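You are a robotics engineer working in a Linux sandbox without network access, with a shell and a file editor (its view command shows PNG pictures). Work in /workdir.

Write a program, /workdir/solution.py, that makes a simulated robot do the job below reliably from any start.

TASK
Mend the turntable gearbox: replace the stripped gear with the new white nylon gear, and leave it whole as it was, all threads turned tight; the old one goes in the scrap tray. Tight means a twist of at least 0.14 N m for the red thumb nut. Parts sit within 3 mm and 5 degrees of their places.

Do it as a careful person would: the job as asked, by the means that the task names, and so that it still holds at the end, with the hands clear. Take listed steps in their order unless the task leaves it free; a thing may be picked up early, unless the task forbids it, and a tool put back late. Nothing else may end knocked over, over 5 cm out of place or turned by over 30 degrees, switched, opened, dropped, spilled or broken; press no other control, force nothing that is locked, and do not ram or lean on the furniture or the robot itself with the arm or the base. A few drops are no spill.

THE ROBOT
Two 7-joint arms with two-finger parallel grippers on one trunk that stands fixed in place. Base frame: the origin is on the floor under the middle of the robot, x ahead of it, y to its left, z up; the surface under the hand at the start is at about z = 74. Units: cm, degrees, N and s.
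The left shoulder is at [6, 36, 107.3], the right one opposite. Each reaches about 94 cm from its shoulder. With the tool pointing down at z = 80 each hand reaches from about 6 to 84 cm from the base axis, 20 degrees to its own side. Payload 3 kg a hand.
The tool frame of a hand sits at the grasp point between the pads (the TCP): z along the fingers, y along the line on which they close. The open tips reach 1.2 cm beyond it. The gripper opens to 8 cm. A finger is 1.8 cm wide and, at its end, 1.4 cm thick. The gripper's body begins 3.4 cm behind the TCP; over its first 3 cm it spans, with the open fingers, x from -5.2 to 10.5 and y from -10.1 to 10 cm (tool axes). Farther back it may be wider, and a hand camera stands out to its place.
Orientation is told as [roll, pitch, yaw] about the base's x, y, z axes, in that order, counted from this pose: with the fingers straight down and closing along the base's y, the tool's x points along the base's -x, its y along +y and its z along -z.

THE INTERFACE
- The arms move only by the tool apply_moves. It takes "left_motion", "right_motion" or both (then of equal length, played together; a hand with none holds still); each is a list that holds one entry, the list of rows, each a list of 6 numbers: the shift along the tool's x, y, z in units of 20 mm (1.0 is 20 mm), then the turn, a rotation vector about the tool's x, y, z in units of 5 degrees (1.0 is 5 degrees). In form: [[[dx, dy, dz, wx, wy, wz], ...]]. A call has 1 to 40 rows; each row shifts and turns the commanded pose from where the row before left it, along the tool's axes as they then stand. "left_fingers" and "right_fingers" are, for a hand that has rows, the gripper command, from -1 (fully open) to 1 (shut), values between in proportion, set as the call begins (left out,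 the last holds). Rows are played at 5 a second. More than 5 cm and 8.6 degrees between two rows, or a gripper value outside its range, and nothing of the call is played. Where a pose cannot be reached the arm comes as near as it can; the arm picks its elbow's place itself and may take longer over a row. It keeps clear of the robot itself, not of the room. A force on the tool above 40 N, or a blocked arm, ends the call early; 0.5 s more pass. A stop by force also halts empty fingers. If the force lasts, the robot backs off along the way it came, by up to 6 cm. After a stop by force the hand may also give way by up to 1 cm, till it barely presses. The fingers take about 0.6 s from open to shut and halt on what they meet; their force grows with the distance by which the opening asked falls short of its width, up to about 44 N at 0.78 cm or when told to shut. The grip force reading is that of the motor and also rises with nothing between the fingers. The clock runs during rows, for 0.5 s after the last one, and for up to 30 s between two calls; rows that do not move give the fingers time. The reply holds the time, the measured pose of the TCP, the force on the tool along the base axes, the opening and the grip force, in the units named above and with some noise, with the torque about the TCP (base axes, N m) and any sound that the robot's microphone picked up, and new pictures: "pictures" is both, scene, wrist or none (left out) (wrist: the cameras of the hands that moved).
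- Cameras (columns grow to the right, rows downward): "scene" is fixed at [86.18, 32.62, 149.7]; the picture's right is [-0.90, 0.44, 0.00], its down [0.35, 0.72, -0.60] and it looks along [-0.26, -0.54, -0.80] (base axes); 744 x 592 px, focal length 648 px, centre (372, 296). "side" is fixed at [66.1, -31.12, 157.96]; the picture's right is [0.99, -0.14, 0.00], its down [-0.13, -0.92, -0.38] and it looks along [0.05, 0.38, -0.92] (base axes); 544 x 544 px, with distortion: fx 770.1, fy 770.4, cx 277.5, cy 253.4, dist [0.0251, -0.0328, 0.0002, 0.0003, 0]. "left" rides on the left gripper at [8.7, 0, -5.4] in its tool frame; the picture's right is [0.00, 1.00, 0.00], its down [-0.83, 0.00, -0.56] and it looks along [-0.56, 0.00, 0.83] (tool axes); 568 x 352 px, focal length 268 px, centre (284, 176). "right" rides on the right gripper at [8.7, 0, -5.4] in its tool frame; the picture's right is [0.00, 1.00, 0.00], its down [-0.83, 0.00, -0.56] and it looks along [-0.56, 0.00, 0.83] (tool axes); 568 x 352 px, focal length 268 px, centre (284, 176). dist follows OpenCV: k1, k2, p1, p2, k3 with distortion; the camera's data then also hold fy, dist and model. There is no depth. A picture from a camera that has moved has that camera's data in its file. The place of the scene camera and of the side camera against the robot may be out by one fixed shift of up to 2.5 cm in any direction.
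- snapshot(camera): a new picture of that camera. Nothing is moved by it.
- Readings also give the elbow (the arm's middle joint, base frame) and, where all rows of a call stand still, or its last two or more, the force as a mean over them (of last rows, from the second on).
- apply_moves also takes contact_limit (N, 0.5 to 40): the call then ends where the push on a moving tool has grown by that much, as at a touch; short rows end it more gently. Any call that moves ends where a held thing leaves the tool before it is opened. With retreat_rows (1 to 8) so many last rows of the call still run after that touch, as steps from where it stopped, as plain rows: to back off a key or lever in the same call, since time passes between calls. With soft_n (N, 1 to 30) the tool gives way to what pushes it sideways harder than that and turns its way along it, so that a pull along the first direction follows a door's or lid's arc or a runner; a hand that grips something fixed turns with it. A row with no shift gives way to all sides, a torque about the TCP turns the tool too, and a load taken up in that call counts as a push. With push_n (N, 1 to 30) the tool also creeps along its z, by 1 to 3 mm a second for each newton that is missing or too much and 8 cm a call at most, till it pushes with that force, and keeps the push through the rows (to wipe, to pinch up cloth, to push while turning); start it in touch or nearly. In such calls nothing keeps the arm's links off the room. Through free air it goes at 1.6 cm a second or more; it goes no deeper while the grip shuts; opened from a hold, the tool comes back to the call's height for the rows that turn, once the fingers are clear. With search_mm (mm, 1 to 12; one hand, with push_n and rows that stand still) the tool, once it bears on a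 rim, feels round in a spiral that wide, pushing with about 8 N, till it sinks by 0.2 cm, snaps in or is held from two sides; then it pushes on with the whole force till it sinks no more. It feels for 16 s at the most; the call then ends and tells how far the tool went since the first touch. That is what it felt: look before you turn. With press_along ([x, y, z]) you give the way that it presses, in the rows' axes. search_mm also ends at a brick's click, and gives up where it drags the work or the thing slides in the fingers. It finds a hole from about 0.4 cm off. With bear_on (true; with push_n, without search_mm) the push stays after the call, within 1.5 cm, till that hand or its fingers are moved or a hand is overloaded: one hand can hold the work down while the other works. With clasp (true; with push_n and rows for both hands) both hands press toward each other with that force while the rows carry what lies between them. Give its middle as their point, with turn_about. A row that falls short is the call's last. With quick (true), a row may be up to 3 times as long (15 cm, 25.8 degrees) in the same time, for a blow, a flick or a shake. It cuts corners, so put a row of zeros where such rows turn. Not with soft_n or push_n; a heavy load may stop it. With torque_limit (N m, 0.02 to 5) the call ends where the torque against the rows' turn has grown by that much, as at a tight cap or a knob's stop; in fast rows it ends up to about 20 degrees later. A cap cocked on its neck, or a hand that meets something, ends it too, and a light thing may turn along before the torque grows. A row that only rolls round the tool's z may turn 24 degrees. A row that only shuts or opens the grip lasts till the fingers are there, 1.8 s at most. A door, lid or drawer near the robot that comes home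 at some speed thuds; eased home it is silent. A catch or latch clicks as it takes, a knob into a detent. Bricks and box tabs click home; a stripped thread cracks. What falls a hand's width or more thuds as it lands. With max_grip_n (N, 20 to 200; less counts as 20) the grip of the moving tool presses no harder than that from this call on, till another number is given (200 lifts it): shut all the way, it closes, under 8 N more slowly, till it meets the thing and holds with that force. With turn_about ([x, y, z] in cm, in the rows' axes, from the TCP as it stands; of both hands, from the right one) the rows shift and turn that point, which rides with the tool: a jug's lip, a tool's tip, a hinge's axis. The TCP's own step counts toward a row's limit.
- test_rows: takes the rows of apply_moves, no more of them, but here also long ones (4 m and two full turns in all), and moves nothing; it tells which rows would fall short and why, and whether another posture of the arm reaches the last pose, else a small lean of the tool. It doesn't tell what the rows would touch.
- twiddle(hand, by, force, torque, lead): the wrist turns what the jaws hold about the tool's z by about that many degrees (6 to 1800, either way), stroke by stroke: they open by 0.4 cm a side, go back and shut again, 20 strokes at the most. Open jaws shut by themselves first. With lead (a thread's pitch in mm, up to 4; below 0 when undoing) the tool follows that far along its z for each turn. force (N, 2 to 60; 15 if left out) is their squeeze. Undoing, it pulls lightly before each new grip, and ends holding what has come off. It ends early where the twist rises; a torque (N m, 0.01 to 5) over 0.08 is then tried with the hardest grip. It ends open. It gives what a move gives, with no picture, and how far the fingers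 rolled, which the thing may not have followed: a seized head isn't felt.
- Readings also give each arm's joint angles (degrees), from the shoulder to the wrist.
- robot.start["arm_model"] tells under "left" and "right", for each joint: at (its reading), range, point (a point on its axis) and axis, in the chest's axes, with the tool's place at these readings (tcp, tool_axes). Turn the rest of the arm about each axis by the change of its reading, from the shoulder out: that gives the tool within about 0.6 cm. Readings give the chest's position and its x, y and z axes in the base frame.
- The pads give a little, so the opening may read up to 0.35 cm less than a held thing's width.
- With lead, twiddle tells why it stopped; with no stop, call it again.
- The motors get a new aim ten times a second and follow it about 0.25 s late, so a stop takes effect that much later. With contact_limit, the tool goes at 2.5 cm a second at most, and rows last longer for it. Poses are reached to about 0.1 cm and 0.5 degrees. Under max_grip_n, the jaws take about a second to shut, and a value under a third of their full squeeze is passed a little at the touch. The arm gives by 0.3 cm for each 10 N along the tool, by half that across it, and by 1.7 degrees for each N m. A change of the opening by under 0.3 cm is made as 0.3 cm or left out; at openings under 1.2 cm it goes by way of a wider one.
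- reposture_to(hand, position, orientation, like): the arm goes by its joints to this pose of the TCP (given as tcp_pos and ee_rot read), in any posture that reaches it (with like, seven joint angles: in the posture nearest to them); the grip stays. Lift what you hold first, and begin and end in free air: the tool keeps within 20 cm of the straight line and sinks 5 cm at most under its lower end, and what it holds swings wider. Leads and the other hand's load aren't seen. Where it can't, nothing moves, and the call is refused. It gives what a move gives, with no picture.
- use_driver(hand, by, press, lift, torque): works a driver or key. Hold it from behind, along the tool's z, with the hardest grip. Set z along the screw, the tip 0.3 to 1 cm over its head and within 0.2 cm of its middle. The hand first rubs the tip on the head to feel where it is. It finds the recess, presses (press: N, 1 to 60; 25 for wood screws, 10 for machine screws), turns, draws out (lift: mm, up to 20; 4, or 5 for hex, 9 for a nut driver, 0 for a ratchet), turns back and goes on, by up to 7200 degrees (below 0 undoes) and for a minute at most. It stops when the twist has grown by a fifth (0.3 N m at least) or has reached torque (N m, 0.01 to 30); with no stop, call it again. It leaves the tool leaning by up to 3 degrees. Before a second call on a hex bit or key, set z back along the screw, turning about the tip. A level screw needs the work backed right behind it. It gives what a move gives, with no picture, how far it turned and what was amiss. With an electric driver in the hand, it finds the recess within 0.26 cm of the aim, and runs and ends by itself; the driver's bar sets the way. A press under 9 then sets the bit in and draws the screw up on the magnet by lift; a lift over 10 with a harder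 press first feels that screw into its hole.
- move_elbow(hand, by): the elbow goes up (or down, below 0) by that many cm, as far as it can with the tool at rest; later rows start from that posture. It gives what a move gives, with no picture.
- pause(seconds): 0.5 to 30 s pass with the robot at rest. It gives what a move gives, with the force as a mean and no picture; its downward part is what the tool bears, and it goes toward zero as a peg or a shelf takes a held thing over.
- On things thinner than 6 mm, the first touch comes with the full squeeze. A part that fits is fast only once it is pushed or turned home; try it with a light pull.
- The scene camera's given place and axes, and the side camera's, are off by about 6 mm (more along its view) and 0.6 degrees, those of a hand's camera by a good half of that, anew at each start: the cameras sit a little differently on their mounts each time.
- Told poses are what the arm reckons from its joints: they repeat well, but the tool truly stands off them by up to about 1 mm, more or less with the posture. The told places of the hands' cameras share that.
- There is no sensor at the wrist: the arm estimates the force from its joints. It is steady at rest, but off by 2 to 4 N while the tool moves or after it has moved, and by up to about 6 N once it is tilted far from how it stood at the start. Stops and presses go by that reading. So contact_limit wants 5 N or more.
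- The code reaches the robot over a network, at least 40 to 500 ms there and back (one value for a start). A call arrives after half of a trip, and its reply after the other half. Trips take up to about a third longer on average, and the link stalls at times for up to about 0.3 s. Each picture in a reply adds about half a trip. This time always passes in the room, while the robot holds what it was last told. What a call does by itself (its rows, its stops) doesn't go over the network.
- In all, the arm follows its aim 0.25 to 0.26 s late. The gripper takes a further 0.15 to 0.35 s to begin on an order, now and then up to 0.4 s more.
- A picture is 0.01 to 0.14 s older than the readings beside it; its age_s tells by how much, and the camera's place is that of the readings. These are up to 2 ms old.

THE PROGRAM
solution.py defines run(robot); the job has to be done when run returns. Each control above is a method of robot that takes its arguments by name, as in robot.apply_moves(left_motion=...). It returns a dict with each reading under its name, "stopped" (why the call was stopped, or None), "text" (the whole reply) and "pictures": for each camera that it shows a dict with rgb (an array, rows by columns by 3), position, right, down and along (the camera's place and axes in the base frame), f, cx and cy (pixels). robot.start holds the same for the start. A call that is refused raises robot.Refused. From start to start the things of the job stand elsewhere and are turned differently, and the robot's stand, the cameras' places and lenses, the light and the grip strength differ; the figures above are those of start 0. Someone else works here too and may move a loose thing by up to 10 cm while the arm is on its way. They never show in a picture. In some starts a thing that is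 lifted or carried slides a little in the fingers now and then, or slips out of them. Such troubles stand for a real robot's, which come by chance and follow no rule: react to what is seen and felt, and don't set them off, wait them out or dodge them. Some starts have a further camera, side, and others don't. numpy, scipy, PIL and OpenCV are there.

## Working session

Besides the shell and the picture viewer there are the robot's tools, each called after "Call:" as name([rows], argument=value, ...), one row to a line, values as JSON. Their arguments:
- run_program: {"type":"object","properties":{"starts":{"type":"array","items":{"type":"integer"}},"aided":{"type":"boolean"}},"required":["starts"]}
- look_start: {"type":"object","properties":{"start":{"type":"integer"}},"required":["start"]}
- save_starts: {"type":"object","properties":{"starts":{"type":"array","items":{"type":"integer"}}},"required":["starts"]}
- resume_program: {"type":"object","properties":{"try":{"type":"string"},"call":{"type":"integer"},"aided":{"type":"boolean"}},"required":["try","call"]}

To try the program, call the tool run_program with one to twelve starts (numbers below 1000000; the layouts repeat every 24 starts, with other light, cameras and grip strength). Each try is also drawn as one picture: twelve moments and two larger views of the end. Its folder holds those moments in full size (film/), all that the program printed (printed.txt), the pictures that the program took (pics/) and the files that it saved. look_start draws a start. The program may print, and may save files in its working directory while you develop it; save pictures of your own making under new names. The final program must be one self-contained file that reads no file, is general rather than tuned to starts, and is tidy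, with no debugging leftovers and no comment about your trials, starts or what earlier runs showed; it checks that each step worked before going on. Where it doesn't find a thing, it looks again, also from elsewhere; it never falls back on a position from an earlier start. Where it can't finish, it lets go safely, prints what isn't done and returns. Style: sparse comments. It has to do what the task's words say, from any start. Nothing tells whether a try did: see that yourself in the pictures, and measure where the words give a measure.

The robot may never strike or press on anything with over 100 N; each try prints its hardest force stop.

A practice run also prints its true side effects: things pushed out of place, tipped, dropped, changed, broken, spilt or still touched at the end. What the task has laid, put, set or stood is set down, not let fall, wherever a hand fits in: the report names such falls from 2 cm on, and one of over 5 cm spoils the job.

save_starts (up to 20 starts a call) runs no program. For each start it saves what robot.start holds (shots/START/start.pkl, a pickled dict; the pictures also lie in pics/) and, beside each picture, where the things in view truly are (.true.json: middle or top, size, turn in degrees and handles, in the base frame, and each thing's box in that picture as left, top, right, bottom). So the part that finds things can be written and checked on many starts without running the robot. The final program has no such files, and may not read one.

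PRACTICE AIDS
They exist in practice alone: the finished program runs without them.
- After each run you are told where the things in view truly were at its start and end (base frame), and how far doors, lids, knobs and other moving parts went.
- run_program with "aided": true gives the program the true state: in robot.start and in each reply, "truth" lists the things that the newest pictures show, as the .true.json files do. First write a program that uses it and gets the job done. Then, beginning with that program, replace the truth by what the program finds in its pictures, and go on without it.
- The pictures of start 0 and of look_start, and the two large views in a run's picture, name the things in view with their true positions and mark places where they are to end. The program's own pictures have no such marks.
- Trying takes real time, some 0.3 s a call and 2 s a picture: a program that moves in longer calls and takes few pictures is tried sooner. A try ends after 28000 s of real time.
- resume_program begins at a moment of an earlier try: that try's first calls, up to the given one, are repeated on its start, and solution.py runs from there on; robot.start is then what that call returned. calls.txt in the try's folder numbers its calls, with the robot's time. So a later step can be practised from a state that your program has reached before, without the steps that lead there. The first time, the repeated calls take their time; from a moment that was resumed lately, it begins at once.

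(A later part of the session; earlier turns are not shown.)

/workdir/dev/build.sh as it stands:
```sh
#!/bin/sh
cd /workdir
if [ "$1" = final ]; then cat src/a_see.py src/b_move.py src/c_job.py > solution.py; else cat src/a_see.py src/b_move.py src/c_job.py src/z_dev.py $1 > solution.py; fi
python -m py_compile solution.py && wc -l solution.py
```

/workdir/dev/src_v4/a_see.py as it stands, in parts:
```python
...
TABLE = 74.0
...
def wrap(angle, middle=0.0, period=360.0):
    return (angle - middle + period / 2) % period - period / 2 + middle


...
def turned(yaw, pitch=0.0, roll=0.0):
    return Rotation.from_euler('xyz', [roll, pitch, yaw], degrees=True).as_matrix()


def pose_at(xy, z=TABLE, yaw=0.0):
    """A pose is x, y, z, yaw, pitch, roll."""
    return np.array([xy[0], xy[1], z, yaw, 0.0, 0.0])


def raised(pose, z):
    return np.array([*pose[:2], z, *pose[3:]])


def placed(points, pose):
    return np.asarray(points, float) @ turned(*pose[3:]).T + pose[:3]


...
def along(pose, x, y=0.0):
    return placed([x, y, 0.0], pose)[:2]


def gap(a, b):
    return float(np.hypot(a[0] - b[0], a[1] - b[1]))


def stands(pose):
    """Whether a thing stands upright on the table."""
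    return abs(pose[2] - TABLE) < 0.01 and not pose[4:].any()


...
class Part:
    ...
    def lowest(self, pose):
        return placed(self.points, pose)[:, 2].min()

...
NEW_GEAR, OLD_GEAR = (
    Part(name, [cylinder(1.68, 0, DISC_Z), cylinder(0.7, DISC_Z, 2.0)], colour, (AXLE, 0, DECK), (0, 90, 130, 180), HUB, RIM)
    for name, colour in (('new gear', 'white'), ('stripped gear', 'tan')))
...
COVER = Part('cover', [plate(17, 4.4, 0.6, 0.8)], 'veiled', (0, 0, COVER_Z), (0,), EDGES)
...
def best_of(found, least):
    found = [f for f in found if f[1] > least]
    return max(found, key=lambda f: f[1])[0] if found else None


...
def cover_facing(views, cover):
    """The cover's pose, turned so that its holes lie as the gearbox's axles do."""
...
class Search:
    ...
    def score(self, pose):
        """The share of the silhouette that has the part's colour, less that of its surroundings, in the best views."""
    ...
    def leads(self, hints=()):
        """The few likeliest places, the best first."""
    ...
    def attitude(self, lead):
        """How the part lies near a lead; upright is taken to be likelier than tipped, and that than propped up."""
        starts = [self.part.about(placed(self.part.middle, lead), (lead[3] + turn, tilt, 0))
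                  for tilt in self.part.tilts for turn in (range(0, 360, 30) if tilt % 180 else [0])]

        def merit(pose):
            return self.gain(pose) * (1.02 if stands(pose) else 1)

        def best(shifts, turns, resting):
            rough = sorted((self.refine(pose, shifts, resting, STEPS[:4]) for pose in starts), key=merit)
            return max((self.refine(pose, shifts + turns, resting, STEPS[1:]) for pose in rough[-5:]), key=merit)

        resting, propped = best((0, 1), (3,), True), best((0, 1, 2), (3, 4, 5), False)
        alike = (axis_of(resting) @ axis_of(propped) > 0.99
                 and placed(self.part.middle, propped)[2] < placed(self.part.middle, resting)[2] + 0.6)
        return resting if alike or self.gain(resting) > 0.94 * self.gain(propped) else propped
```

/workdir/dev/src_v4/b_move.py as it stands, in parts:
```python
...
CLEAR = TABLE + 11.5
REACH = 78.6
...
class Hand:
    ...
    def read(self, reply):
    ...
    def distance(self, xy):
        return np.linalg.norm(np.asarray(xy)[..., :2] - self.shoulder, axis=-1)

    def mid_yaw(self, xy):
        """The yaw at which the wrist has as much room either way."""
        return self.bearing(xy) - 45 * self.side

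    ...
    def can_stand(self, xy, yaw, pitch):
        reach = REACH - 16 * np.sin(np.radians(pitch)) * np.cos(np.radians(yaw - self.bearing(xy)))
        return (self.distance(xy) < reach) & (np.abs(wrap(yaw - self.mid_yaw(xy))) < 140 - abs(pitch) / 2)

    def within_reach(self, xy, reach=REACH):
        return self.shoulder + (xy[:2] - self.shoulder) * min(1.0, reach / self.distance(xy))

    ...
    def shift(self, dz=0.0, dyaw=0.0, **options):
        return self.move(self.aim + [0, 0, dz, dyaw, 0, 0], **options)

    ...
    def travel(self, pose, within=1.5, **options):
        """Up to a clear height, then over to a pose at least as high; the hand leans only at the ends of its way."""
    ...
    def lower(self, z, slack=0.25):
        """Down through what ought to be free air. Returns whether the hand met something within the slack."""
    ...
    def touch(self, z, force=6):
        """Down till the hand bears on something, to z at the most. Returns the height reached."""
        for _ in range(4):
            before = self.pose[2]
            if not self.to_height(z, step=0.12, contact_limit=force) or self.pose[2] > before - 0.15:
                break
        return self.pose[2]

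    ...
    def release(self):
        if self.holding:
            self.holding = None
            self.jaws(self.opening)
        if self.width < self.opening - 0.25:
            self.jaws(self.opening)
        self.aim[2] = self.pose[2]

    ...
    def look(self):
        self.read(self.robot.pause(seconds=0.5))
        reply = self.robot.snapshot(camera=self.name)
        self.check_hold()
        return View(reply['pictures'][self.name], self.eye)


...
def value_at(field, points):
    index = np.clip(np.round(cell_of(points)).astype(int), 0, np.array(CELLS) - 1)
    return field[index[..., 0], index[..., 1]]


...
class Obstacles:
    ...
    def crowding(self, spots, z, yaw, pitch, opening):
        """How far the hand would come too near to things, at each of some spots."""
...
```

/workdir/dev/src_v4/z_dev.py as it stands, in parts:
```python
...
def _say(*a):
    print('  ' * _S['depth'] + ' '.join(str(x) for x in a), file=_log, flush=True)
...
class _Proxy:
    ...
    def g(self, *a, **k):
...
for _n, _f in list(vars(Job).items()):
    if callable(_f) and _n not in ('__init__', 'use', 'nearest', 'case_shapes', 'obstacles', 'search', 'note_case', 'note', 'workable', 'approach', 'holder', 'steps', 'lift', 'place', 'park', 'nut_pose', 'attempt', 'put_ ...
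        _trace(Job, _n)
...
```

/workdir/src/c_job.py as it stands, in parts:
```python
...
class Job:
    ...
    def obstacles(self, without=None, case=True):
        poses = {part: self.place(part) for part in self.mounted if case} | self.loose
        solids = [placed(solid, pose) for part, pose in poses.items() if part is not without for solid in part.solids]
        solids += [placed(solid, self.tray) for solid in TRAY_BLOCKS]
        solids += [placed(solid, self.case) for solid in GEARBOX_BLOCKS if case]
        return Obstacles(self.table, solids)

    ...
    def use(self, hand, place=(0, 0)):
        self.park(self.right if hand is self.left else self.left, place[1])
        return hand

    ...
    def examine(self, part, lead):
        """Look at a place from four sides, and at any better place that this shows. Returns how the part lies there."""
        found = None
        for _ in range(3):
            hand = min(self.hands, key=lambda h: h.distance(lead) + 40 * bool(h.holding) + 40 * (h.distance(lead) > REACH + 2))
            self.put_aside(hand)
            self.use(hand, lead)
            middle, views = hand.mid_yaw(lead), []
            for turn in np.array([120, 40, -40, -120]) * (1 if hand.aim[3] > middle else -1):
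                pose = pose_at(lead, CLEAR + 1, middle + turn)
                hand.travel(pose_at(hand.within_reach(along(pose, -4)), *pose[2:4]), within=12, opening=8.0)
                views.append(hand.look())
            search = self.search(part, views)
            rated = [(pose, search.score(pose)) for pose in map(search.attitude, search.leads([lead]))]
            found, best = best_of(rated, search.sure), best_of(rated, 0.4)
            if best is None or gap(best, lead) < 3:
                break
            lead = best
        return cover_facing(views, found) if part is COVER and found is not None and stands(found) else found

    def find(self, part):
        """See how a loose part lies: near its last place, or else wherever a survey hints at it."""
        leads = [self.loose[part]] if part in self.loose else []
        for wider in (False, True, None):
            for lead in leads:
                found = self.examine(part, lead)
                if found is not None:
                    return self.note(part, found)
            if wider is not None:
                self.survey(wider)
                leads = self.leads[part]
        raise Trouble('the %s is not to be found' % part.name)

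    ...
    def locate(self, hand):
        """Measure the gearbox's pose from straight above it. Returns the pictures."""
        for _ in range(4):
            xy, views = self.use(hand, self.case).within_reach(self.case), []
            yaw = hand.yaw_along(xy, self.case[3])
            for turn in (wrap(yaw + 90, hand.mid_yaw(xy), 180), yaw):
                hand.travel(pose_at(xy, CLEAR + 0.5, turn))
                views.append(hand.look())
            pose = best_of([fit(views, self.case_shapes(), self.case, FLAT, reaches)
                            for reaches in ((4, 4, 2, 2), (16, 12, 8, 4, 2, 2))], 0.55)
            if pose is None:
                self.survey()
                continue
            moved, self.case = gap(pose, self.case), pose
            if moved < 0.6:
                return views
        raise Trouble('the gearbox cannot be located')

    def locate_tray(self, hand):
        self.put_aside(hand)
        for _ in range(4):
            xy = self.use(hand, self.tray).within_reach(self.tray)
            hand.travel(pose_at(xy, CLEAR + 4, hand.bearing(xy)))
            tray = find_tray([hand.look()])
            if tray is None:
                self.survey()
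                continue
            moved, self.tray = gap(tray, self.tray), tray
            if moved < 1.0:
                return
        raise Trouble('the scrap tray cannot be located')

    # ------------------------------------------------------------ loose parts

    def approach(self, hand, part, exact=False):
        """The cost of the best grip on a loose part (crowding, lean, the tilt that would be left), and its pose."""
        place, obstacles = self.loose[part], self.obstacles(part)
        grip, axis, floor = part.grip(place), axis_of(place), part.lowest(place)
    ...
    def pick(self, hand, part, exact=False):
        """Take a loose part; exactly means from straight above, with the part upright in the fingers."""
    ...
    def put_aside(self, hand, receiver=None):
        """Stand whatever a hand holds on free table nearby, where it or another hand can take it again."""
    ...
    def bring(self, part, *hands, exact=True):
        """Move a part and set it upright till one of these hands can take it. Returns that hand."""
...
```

View /workdir/v/m.png

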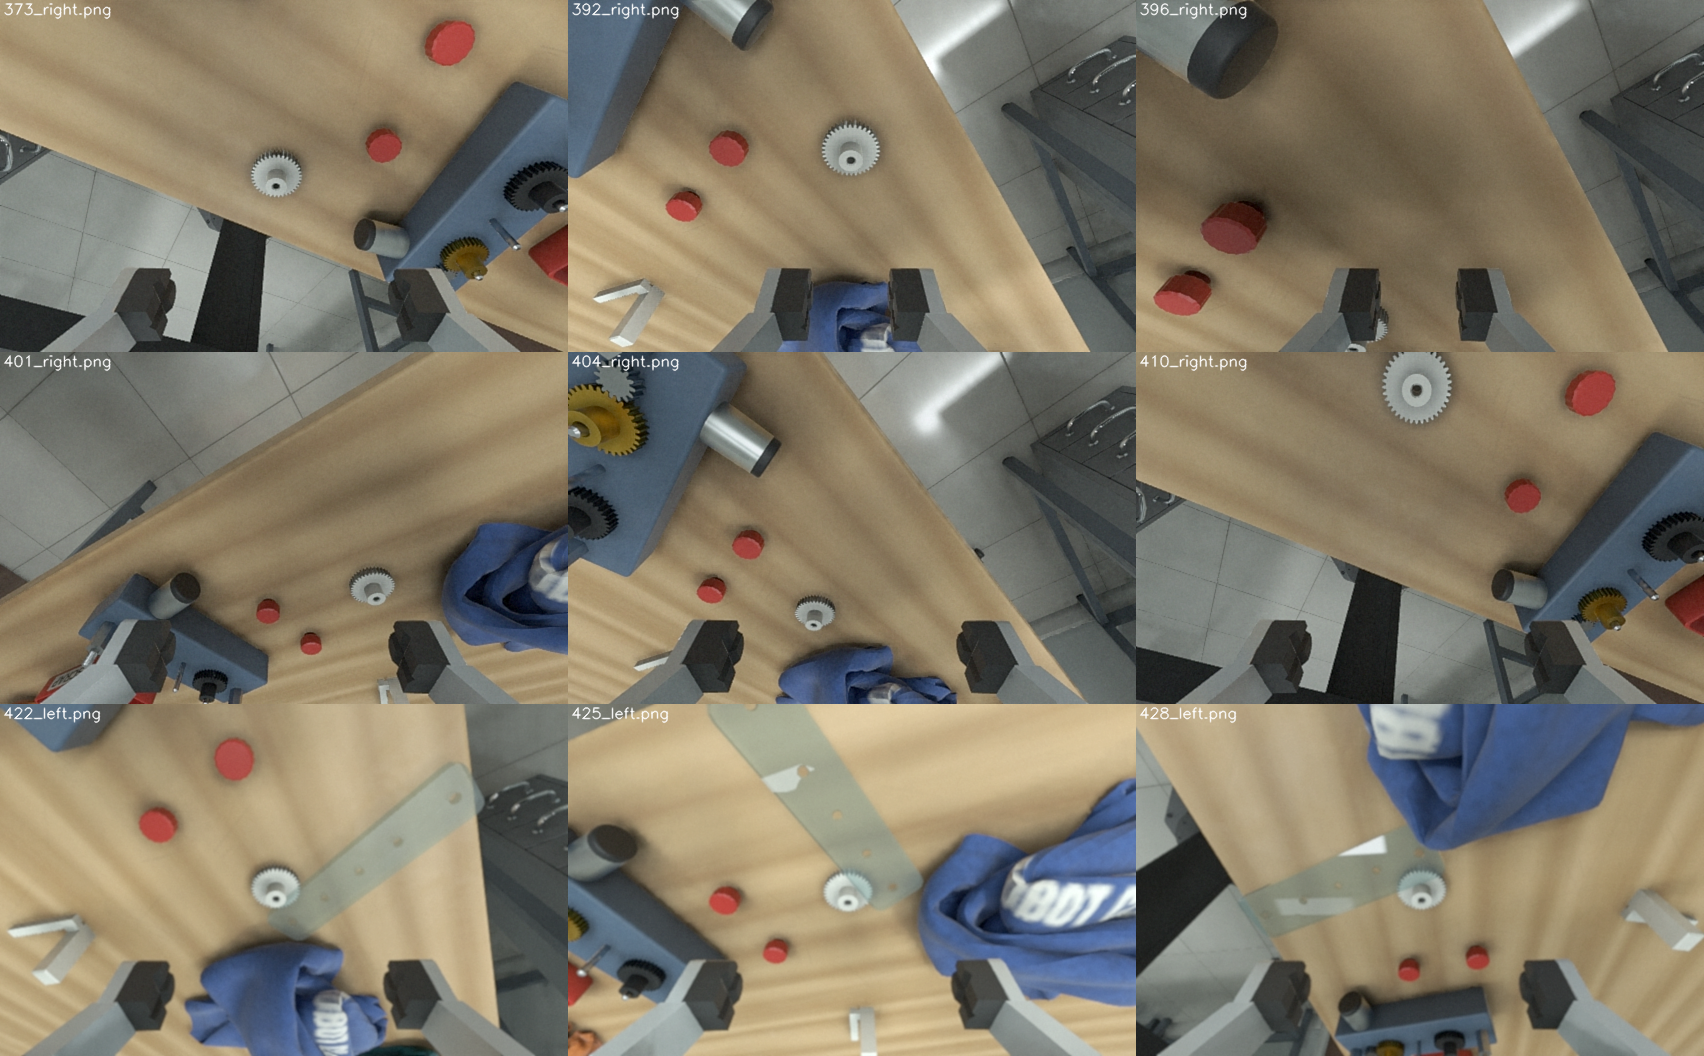

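```bash
cd /workdir; python - <<'E'
p='src/c_job.py'; s=open(p).read()
old=s[s.index("        found = None\n        for _ in range(3):\n            hand = min(self.hands, key=lambda h: h.distance(lead)"):s.index("    def find(self, part):")]
new='''        for _ in range(4):
            self.loose[part] = lead
            hand = min(self.hands, key=lambda h: h.distance(lead) + 40 * bool(h.holding) + 40 * (h.distance(lead) > REACH + 2))
            self.put_aside(hand)
            self.use(hand, lead)
            middle, views = hand.mid_yaw(lead), []
            for turn in np.array([120, 40, -40, -120]) * (1 if hand.aim[3] > middle else -1):
                pose = pose_at(lead, CLEAR + 1, middle + turn)
                hand.travel(pose_at(hand.within_reach(along(pose, -4)), *pose[2:4]), within=12, opening=8.0)
                views.append(hand.look())
            search = self.search(part, views)
            rated = [(pose, search.score(pose)) for pose in map(search.attitude, search.leads([lead]))]
            found, best = best_of(rated, search.sure), best_of(rated, 0.4)
            self.loose[part] = lead = lead if found is None else found
            if self.under_cover(part):
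                self.move_cover()
            elif best is None or gap(best, pose) < 3:
                break
            else:
                lead = best
        return cover_facing(views, found) if part is COVER and found is not None and stands(found) else found

    def under_cover(self, part):
        if part is COVER or COVER not in self.loose or part.lowest(self.loose[part]) > TABLE + 0.4:
            return False
        offset = (placed(part.middle, self.loose[part]) - self.loose[COVER][:3]) @ turned(self.loose[COVER][3])
        return (np.abs(offset) < (COVER.size + part.size[0]) / 2)[:2].all()

    def move_cover(self):
        hand = self.bring(COVER, *self.hands, exact=False)
        self.put_aside(hand)
        self.pick(hand, COVER)
        self.put_aside(hand)

'''
s=s.replace(old,new)
open(p,'w').write(s)
p='src/a_see.py'; s=open(p).read()
s=s.replace("placed(self.part.middle, resting)[2] + 0.6)","placed(self.part.middle, resting)[2] + 0.5)")
open(p,'w').write(s)
E
sed -n 108,150p src/c_job.py; cat dev/f_drop.py | head -40
```

```text
        """Look at a place from four sides, and at any better place that this shows. Returns how the part lies there."""
        for _ in range(4):
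            self.loose[part] = lead
            hand = min(self.hands, key=lambda h: h.distance(lead) + 40 * bool(h.holding) + 40 * (h.distance(lead) > REACH + 2))
            self.put_aside(hand)
            self.use(hand, lead)
            middle, views = hand.mid_yaw(lead), []
            for turn in np.array([120, 40, -40, -120]) * (1 if hand.aim[3] > middle else -1):
                pose = pose_at(lead, CLEAR + 1, middle + turn)
                hand.travel(pose_at(hand.within_reach(along(pose, -4)), *pose[2:4]), within=12, opening=8.0)
                views.append(hand.look())
            search = self.search(part, views)
            rated = [(pose, search.score(pose)) for pose in map(search.attitude, search.leads([lead]))]
            found, best = best_of(rated, search.sure), best_of(rated, 0.4)
            self.loose[part] = lead = lead if found is None else found
            if self.under_cover(part):
                self.move_cover()
            elif best is None or gap(best, pose) < 3:
                break
            else:
                lead = best
        return cover_facing(views, found) if part is COVER and found is not None and stands(found) else found

    def under_cover(self, part):
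        if part is COVER or COVER not in self.loose or part.lowest(self.loose[part]) > TABLE + 0.4:
            return False
        offset = (placed(part.middle, self.loose[part]) - self.loose[COVER][:3]) @ turned(self.loose[COVER][3])
        return (np.abs(offset) < (COVER.size + part.size[0]) / 2)[:2].all()

    def move_cover(self):
        hand = self.bring(COVER, *self.hands, exact=False)
        self.put_aside(hand)
        self.pick(hand, COVER)
        self.put_aside(hand)

    def find(self, part):
        """See how a loose part lies: near its last place, or else wherever a survey hints at it."""
        leads = [self.loose[part]] if part in self.loose else []
        for wider in (False, True, None):
            for lead in leads:
                found = self.examine(part, lead)
                if found is not None:
                    return self.note(part, found)

# ---- simulated slips: (part name, n-th travel while held, share of the way)
_FAULTS = {0: ('new gear', 1, 0.4), 1: ('new gear', 2, 0.5), 2: ('cover', 2, 0.6), 3: ('first nut', 2, 0.3), 4: ('second nut', 1, 0.2), 5: ('cover', 2, 0.95),
 6: ('new gear', 1, 0.1), 7: ('stripped gear', 1, 0.8), 8: ('new gear', 1, 0.8), 9: ('second nut', 2, 1.0), 10: ('cover', 1, 0.4), 11: ('first nut', 1, 0.05),
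12: ('first nut', 2, 0.9), 13: ('new gear', 1, 0.6), 14: ('new gear', 1, 0.95), 15: ('cover', 1, 0.1),
           16: ('first nut', 1, 0.5), 17: ('second nut', 1, 0.8), 18: ('stripped gear', 1, 0.1), 19: ('cover', 1, 0.7),
           20: ('stripped gear', 1, 0.55), 21: ('cover', 1, 1.0), 22: ('second nut', 2, 0.5), 23: ('stripped gear', 1, 0.3)}
_cnt = {}
_travel = Hand.travel
def _travel2(self, pose, **o):
    f = _FAULTS.get(_START)
    if f and self.holding and self.holding.name == f[0]:
        _cnt[f[0]] = _cnt.get(f[0], 0) + 1
        if _cnt[f[0]] == f[1]:
            if self.aim[2] < CLEAR - 0.2: self.to_height(CLEAR, step=2.0, ease=True)
            mid = self.aim + (pose - self.aim) * f[2]
            self.move(self.aim + (mid - self.aim) * 0.6, ease=True)
            part, self.holding = self.holding, None
            _say('FAULT drop', part.name)
            self.move(mid, step=1.0, opening=self.held_width + 0.6)
            self.jaws(self.held_width + 0.9)
            self.holding = part
            self.jaws(0)
    _travel(self, pose, **o)
Hand.travel = _travel2
```

```bash
cd /workdir; python - <<'E'
p='src/c_job.py'; s=open(p).read()
s=s.replace("            self.loose[part] = lead = lead if found is None else found\n","            self.loose[part] = lead if found is None else found\n")
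s=s.replace("gap(best, pose) < 3:","gap(best, lead) < 3:")
open(p,'w').write(s)
p='src/z_dev.py'; s=open(p).read()
s=s.replace("'attempt', 'put_aside')","'attempt', 'put_aside', 'under_cover')")
open(p,'w').write(s)
E
cat > dev/f_over.py <<'E'

# ---- lay the cover on the new gear: start -> offset of the gear in the cover's frame
_OVER = {2: (6.5, 2.95), 5: (6.0, 0.3), 9: (9.3, 0.0)}
_fit0 = Job.fit_new_gear
_did = []
def _fit1(self):
    if _START in _OVER and not _did and self.left.holding is COVER:
        _did.append(1); hand = self.left; g = self.loose[NEW_GEAR]; ob = self.obstacles(NEW_GEAR); opts = []
        for yaw in range(-180, 180, 10):
            for sx in (-1, 1):
                for sy in (-1, 1):
                    c = g[:2] - (turned(yaw) @ [sx * _OVER[_START][0], sy * _OVER[_START][1], 0])[:2]
                    if hand.can_stand(c, yaw, 0):
                        xy = placed(COVER.points[::8], pose_at(c, yaw=yaw))
                        room = min(value_at(ob.room, xy).min(), value_at(self.table.inland, xy).min(), 3)
                        opts.append((ob.crowding(c[None], 75.6, yaw, 0, 6.4)[0] - room, pose_at(c, 75.6, wrap(yaw, hand.mid_yaw(c)))))
        pose = min(opts, key=lambda o: o[0])[1]
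        _say('FAULT over', pose)
        self.use(hand, pose).travel(raised(pose, CLEAR))
        hand.lower(77.5, 3.0); hand.touch(75.4, 10)
        self.loose[COVER] = pose_at(pose, TABLE, pose[3])
        hand.release(); hand.shift(2.5, step=0.8)
    _fit0(self)
Job.fit_new_gear = _fit1
E
dev/build.sh dev/f_over.py
```

```text
1581 solution.py
```

Call:
run_program(starts=[71,2,5,9], aided=true)

```text
start 71: the program ran to its end; ended at 1195 s after 650 calls; force stops 0; side effects: none; picture: runs/046_start71/film.png
truly, at the start (base frame, cm): gearbox case middle [65.4, 5.2, 77.4], turned 10.0 degrees; brass gear middle [62.7, 2.9, 78.4], turned 10.0 degrees; white nylon gear middle [75.1, 23.8, 75.0], turned -16.0 degrees; black gear middle [69.3, 4.1, 78.4], turned 10.0 degrees; gearbox cover middle [65.7, 3.4, 79.8], turned 10.0 degrees; red thumb nut middle [58.6, 2.1, 80.9], turned 10.0 degrees; red thumb nut middle [72.8, 4.8, 80.9], turned 10.0 degrees; stripped gear middle [66.0, 3.5, 78.4], turned 10.0 degrees; scrap tray top [68.1, -12.4, 74.4], turned -89.0 degrees; orange t-shirt middle [76.5, -26.5, 76.6], its own corners (two of the hem, then the upper outer ends) [[77.9, -16.6, 74.2], [70.8, -31.6, 74.2], [73.5, -32.6, 75.6], [82.7, -21.9, 74.1]], the middle of its top edge [74.1, -38.8, 74.8], 20% lying open; scrap tray middle [68.1, -12.4, 75.4], turned -89.0 degrees; blue t-shirt middle [74.5, 38.4, 76.6], its own corners (two of the hem, then the upper outer ends) [[65.7, 43.1, 74.2], [77.3, 31.3, 74.2], [79.2, 33.5, 75.6], [72.3, 45.8, 74.1]], the middle of its top edge [85.2, 32.0, 74.8], 20% lying open
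truly, at the end (base frame, cm): gearbox case middle [65.3, 5.3, 77.4], turned 10.0 degrees; brass gear middle [62.7, 3.0, 78.4], turned 10.0 degrees; white nylon gear middle [66.0, 3.6, 78.4], turned -59.0 degrees; black gear middle [69.3, 4.2, 78.4], turned 10.0 degrees; gearbox cover middle [65.7, 3.5, 79.8], turned 10.0 degrees; red thumb nut middle [58.6, 2.3, 80.9], turned -16.0 degrees; red thumb nut middle [72.8, 4.8, 80.9], turned -143.0 degrees; stripped gear middle [68.0, -12.3, 75.4], turned -60.0 degrees; scrap tray top [68.1, -12.4, 74.4], turned -89.0 degrees; blue t-shirt middle [74.5, 38.4, 76.6], its own corners (two of the hem, then the upper outer ends) [[65.7, 43.1, 74.2], [77.3, 31.3, 74.2], [79.2, 33.5, 75.6], [72.3, 45.8, 74.1]], the middle of its top edge [85.2, 32.0, 74.8], 20% lying open; orange t-shirt middle [76.5, -26.5, 76.6], its own corners (two of the hem, then the upper outer ends) [[77.9, -16.6, 74.2], [70.8, -31.6, 74.2], [73.5, -32.6, 75.6], [82.7, -21.9, 74.1]], the middle of its top edge [74.1, -38.8, 74.8], 20% lying open; scrap tray middle [68.1, -12.4, 75.4], turned -89.0 degrees
T#303 take_cover_off: the cover slipped out of the left hand
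T#315 find: the cover has dropped onto its seat

start 2: the program ran to its end; ended at 1817 s after 915 calls; force stops 0; side effects: drive cover on the floor; picture: runs/046_start2/film.png
truly, at the start (base frame, cm): gearbox case middle [66.8, -0.7, 77.4], turned -14.0 degrees; brass gear middle [63.4, -1.7, 78.4], turned -14.0 degrees; white nylon gear middle [75.5, 11.2, 75.0], turned 19.0 degrees; black gear middle [70.0, -3.3, 78.4], turned -14.0 degrees; gearbox cover middle [66.4, -2.5, 79.8], turned -14.0 degrees; red thumb nut middle [59.4, -0.8, 80.9], turned -14.0 degrees; red thumb nut middle [73.4, -4.1, 80.9], turned -14.0 degrees; stripped gear middle [66.7, -2.5, 78.4], turned -14.0 degrees; scrap tray top [70.7, -14.8, 74.4], turned 15.0 degrees; orange t-shirt middle [76.5, -36.5, 76.6], its own corners (two of the hem, then the upper outer ends) [[77.9, -26.6, 74.2], [70.8, -41.6, 74.2], [73.5, -42.6, 75.6], [82.7, -31.9, 74.1]], the middle of its top edge [74.1, -48.8, 74.8], 20% lying open; scrap tray middle [70.7, -14.8, 75.4], turned 15.0 degrees; blue t-shirt middle [74.5, 28.4, 76.6], its own corners (two of the hem, then the upper outer ends) [[65.7, 33.1, 74.2], [77.3, 21.3, 74.2], [79.2, 23.5, 75.6], [72.3, 35.8, 74.1]], the middle of its top edge [85.2, 22.0, 74.8], 20% lying open; rack jaw middle [88.5, 7.5, 76.5], turned 165.0 degrees
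truly, at the end (base frame, cm): gearbox case middle [66.8, -0.6, 77.4], turned -14.0 degrees; brass gear middle [63.5, -1.6, 78.4], turned -13.0 degrees; white nylon gear middle [60.8, 13.8, 75.0], turned -50.0 degrees; black gear middle [70.0, -3.2, 78.4], turned -14.0 degrees; gearbox cover middle [43.9, 12.9, 0.3], turned 56.0 degrees; red thumb nut middle [61.1, -15.7, 74.8], turned -48.0 degrees; red thumb nut middle [58.5, -10.0, 74.8], turned -115.0 degrees; stripped gear middle [70.8, -14.7, 75.4], turned -15.0 degrees; scrap tray top [70.7, -14.8, 74.4], turned 15.0 degrees; blue t-shirt middle [74.5, 28.4, 76.6], its own corners (two of the hem, then the upper outer ends) [[65.7, 33.1, 74.2], [77.3, 21.3, 74.2], [79.2, 23.5, 75.6], [72.3, 35.8, 74.1]], the middle of its top edge [85.2, 22.0, 74.8], 20% lying open; orange t-shirt middle [76.5, -36.5, 76.6], its own corners (two of the hem, then the upper outer ends) [[77.9, -26.6, 74.2], [70.8, -41.6, 74.2], [73.5, -42.6, 75.6], [82.7, -31.9, 74.1]], the middle of its top edge [74.1, -48.8, 74.8], 20% lying open; folded teal t-shirt middle [73.4, 53.1, 77.1], turned -89.0 degrees; scrap tray middle [70.7, -14.8, 75.4], turned 15.0 degrees; folded teal t-shirt middle [73.7, 52.3, 75.0], turned -91.0 degrees
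T#442 find: the cover is not to be found
T#536 find: the cover is not to be found
T#630 find: the cover is not to be found
T#724 find: the cover is not to be found
Stopped because the cover is not to be found. Not done: fit the new gear, put the cover on, put the first nut on tight, put the second nut on tight, put the gearbox back in its place.

start 5: the program ran to its end; ended at 1431 s after 718 calls; force stops 0; side effects: none; picture: runs/046_start5/film.png
truly, at the start (base frame, cm): gearbox case middle [66.8, -9.7, 77.4], turned -17.0 degrees; brass gear middle [63.4, -10.6, 78.4], turned -17.0 degrees; white nylon gear middle [77.2, 7.3, 75.0], turned -25.0 degrees; black gear middle [69.9, -12.5, 78.4], turned -17.0 degrees; gearbox cover middle [66.3, -11.4, 79.8], turned -17.0 degrees; red thumb nut middle [59.4, -9.4, 80.9], turned -17.0 degrees; red thumb nut middle [73.2, -13.5, 80.9], turned -17.0 degrees; stripped gear middle [66.6, -11.5, 78.4], turned -17.0 degrees; scrap tray top [73.8, -24.7, 74.4], turned -93.0 degrees; orange t-shirt middle [76.5, -41.5, 76.6], its own corners (two of the hem, then the upper outer ends) [[77.9, -31.6, 74.2], [70.8, -46.6, 74.2], [73.5, -47.6, 75.6], [82.7, -36.9, 74.1]], the middle of its top edge [74.1, -53.8, 74.8], 20% lying open; scrap tray middle [73.8, -24.7, 75.4], turned -93.0 degrees; blue t-shirt middle [74.5, 23.4, 76.6], its own corners (two of the hem, then the upper outer ends) [[65.7, 28.1, 74.2], [77.3, 16.3, 74.2], [79.2, 18.5, 75.6], [72.3, 30.8, 74.1]], the middle of its top edge [85.2, 17.0, 74.8], 20% lying open; rack jaw middle [88.5, 2.5, 76.5], turned 165.0 degrees
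truly, at the end (base frame, cm): gearbox case middle [66.9, -9.7, 77.4], turned -16.0 degrees; brass gear middle [63.5, -10.6, 78.4], turned -17.0 degrees; white nylon gear middle [66.6, -11.5, 78.4], turned -97.0 degrees; black gear middle [69.9, -12.4, 78.4], turned -16.0 degrees; gearbox cover middle [66.3, -11.4, 79.8], turned -17.0 degrees; red thumb nut middle [59.4, -9.4, 80.9], turned -38.0 degrees; red thumb nut middle [73.3, -13.5, 80.9], turned -33.0 degrees; stripped gear middle [73.6, -25.7, 75.4], turned -75.0 degrees; scrap tray top [73.8, -24.7, 74.4], turned -93.0 degrees; folded teal t-shirt middle [73.4, 48.1, 77.1], turned -89.0 degrees; blue t-shirt middle [74.5, 23.4, 76.6], its own corners (two of the hem, then the upper outer ends) [[65.7, 28.1, 74.2], [77.3, 16.3, 74.2], [79.2, 18.5, 75.6], [72.3, 30.8, 74.1]], the middle of its top edge [85.2, 17.0, 74.8], 20% lying open; scrap tray middle [73.8, -24.7, 75.4], turned -93.0 degrees; orange t-shirt middle [76.5, -41.5, 76.6], its own corners (two of the hem, then the upper outer ends) [[77.9, -31.6, 74.2], [70.8, -46.6, 74.2], [73.5, -47.6, 75.6], [82.7, -36.9, 74.1]], the middle of its top edge [74.1, -53.8, 74.8], 20% lying open; folded teal t-shirt middle [73.7, 47.3, 75.0], turned -91.0 degrees

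start 9: the program ran to its end; ended at 1492 s after 781 calls; force stops 0; side effects: none; picture: runs/046_start9/film.png
truly, at the start (base frame, cm): gearbox case middle [64.3, -3.7, 77.4], turned 21.0 degrees; brass gear middle [62.1, -6.5, 78.4], turned 21.0 degrees; white nylon gear middle [77.8, 13.9, 75.0], turned 25.0 degrees; black gear middle [68.4, -4.1, 78.4], turned 21.0 degrees; gearbox cover middle [64.9, -5.4, 79.8], turned 21.0 degrees; red thumb nut middle [58.2, -8.0, 80.9], turned 21.0 degrees; red thumb nut middle [71.6, -2.8, 80.9], turned 21.0 degrees; stripped gear middle [65.2, -5.3, 78.4], turned 21.0 degrees; scrap tray top [69.0, -22.2, 74.4], turned -96.0 degrees; blue t-shirt middle [74.5, 28.4, 76.6], its own corners (two of the hem, then the upper outer ends) [[65.7, 33.1, 74.2], [77.3, 21.3, 74.2], [79.2, 23.5, 75.6], [72.3, 35.8, 74.1]], the middle of its top edge [85.2, 22.0, 74.8], 20% lying open; rack jaw middle [88.5, 7.5, 76.5], turned 165.0 degrees; scrap tray middle [69.0, -22.2, 75.4], turned -96.0 degrees; orange t-shirt middle [76.5, -36.5, 76.6], its own corners (two of the hem, then the upper outer ends) [[77.9, -26.6, 74.2], [70.8, -41.6, 74.2], [73.5, -42.6, 75.6], [82.7, -31.9, 74.1]], the middle of its top edge [74.1, -48.8, 74.8], 20% lying open; folded teal t-shirt middle [73.4, 53.1, 77.1], turned -89.0 degrees; folded teal t-shirt middle [73.7, 52.3, 75.0], turned -91.0 degrees
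truly, at the end (base frame, cm): gearbox case middle [64.3, -3.8, 77.4], turned 21.0 degrees; brass gear middle [62.2, -6.5, 78.4], turned 21.0 degrees; white nylon gear middle [65.2, -5.3, 78.4], turned 81.0 degrees; black gear middle [68.4, -4.1, 78.4], turned 21.0 degrees; gearbox cover middle [64.9, -5.5, 79.8], turned 21.0 degrees; red thumb nut middle [58.3, -8.1, 80.9], turned -1.0 degrees; red thumb nut middle [71.7, -2.9, 80.9], turned -103.0 degrees; stripped gear middle [68.8, -22.2, 75.4], turned -60.0 degrees; scrap tray top [69.0, -22.2, 74.4], turned -96.0 degrees; scrap tray middle [69.0, -22.2, 75.4], turned -96.0 degrees; blue t-shirt middle [74.5, 28.4, 76.6], its own corners (two of the hem, then the upper outer ends) [[65.7, 33.1, 74.2], [77.3, 21.3, 74.2], [79.2, 23.5, 75.6], [72.3, 35.8, 74.1]], the middle of its top edge [85.2, 22.0, 74.8], 20% lying open; orange t-shirt middle [76.5, -36.5, 76.6], its own corners (two of the hem, then the upper outer ends) [[77.9, -26.6, 74.2], [70.8, -41.6, 74.2], [73.5, -42.6, 75.6], [82.7, -31.9, 74.1]], the middle of its top edge [74.1, -48.8, 74.8], 20% lying open; folded teal t-shirt middle [73.4, 53.1, 77.1], turned -89.0 degrees; folded teal t-shirt middle [73.7, 52.3, 75.0], turned -91.0 degrees
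T#430 pick: the new gear has been moved
```

```bash
cd /workdir; n=$(grep -n FAULT runs/046_start2/log.txt | cut -d: -f1); sed -n "$n,$((n+45))p" runs/046_start2/log.txt | cut -c1-190 | sed 's/^ *//'; for s in 5 9; do grep -n "FAULT\|move_cover" runs/046_start$s/log.txt; done
```

```text
FAULT over [  53.62   15.9    75.6  -170.      0.      0.  ]
#341 733 r  [47.94, -34.04, 97.89] [0.0, 0.0, 20.2] F [0.5, -1.4, -0.8] w 7.97 0.0  
#342 737 l  [53.68, 15.91, 85.51] [0.1, -0.2, -169.8] F [0.1, 1.9, 1.1] w 4.35 39.3  
#343 741 l  [53.63, 15.87, 77.52] [0.1, -0.1, -169.8] F [0.6, -0.3, -1.2] w 4.35 39.5 contact_limit=10.00 
#345 PIC 58 left HELD gearbox [-0.07  0.07  0.37] tilt 0 cover(53.7, 15.8, 77.9, -170.0, 0)
#346 748 l  [53.71, 15.84, 75.7] [0.1, 0.7, -169.7] F [-0.1, 1.3, 5.8] w 4.35 39.7 contact_limit=10.00 
#347 750 l  [53.7, 15.82, 75.68] [0.1, 0.8, -169.7] F [0.2, 0.0, 0.3] w 6.45 0.1 fingers=-0.60 heard: thud, thud
#348 751 l  [53.63, 15.86, 77.86] [-0.1, 0.1, -169.7] F [1.3, 0.4, 0.4] w 6.45 0.1  
> fit_new_gear
> fetch new gear right
> bring new gear right
> find new gear
> examine new gear [ 60.53  14.13  74.   -65.68   0.     0.  ]
#349 753 l  [53.63, 15.86, 85.22] [-0.1, 0.1, -169.7] F [-0.2, 1.5, 0.7] w 6.45 0.0  
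#350 755 l  [64.52, 13.61, 86.14] [-0.4, -0.2, 173.4] F [0.9, 0.2, -1.5] w 8.0 0.0 fingers=-1.00 
#352 PIC 59 left white(60.8, 13.8, 75.0, -50.0, 0) cover(43.9, 12.9, 0.3, 56.0, 0)
#353 761 l  [61.7, 17.88, 86.2] [-0.1, 0.2, -106.6] F [-0.5, 0.9, 0.2] w 8.0 0.1 fingers=-1.00 
#355 PIC 60 left 
#356 767 l  [57.0, 15.85, 86.15] [0.0, 0.1, -26.7] F [2.4, -0.2, -0.5] w 8.0 0.1 fingers=-1.00 
#358 PIC 61 left 
#359 773 l  [58.16, 10.86, 86.21] [0.1, 0.2, 53.2] F [0.6, 1.3, -0.2] w 8.0 0.1 fingers=-1.00 
#361 PIC 62 left 
score [60.74 13.83 74.   79.27  0.    0.  ] 0.98
score [ 69.55  23.66  79.38 458.61 146.37  -2.98] 0.61
score [ 85.68   7.81  75.82 434.49 130.     0.  ] 0.50
> move_cover
> bring cover left right
> find cover
> examine cover [  53.62   15.9    74.   -170.      0.      0.  ]
#362 780 l  [51.17, 12.68, 86.26] [0.2, 0.0, 52.2] F [0.5, 0.3, -1.4] w 8.0 0.1 fingers=-1.00 
#364 PIC 63 left 
#365 786 l  [50.12, 17.75, 86.21] [0.0, 0.0, -27.8] F [1.5, 0.8, 0.9] w 8.0 0.0 fingers=-1.00 
#367 PIC 64 left 
#368 792 l  [54.86, 19.6, 86.23] [-0.4, 0.1, -107.9] F [0.4, 1.4, -0.3] w 8.0 0.0 fingers=-1.00 
#370 PIC 65 left 
#371 798 l  [57.66, 15.29, 86.13] [-0.2, -0.3, 172.3] F [-0.5, -0.4, 0.0] w 8.0 0.1 fingers=-1.00 
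#373 PIC 66 left 
> survey False
#374 808 l  [58.05, 31.9, 99.74] [0.0, 0.2, 0.0] F [0.3, 2.0, 1.6] w 8.0 0.1  
#376 PIC 67 left 
#377 813 l  [72.12, 21.9, 99.62] [0.1, 0.3, 0.0] F [0.0, 1.0, 0.1] w 8.0 0.0  
#379 PIC 68 left 
#380 818 l  [58.1, 17.89, 99.71] [0.1, 0.1, 0.0] F [-0.8, -0.3, -0.9] w 8.0 0.0  
#382 PIC 69 left 
#383 822 l  [58.14, 3.9, 99.65] [0.2, 0.2, 0.0] F [-0.4, 0.3, -0.4] w 8.0 0.1  
#385 PIC 70 left 
391:FAULT over [  61.13    2.8    75.6  -130.      0.      0.  ]
414:          > move_cover
412:FAULT over [  55.17   10.72   75.6  -170.      0.      0.  ]
437:          > move_cover
```

```bash
cd /workdir; dev/build.sh; rm -rf dev/src_v4; cp -r src dev/src_v4; du -sh runs; df -h /workdir | tail -1
```

```text
1557 solution.py
12G	runs
/dev/vda        252G   14G   68G  17% /
```

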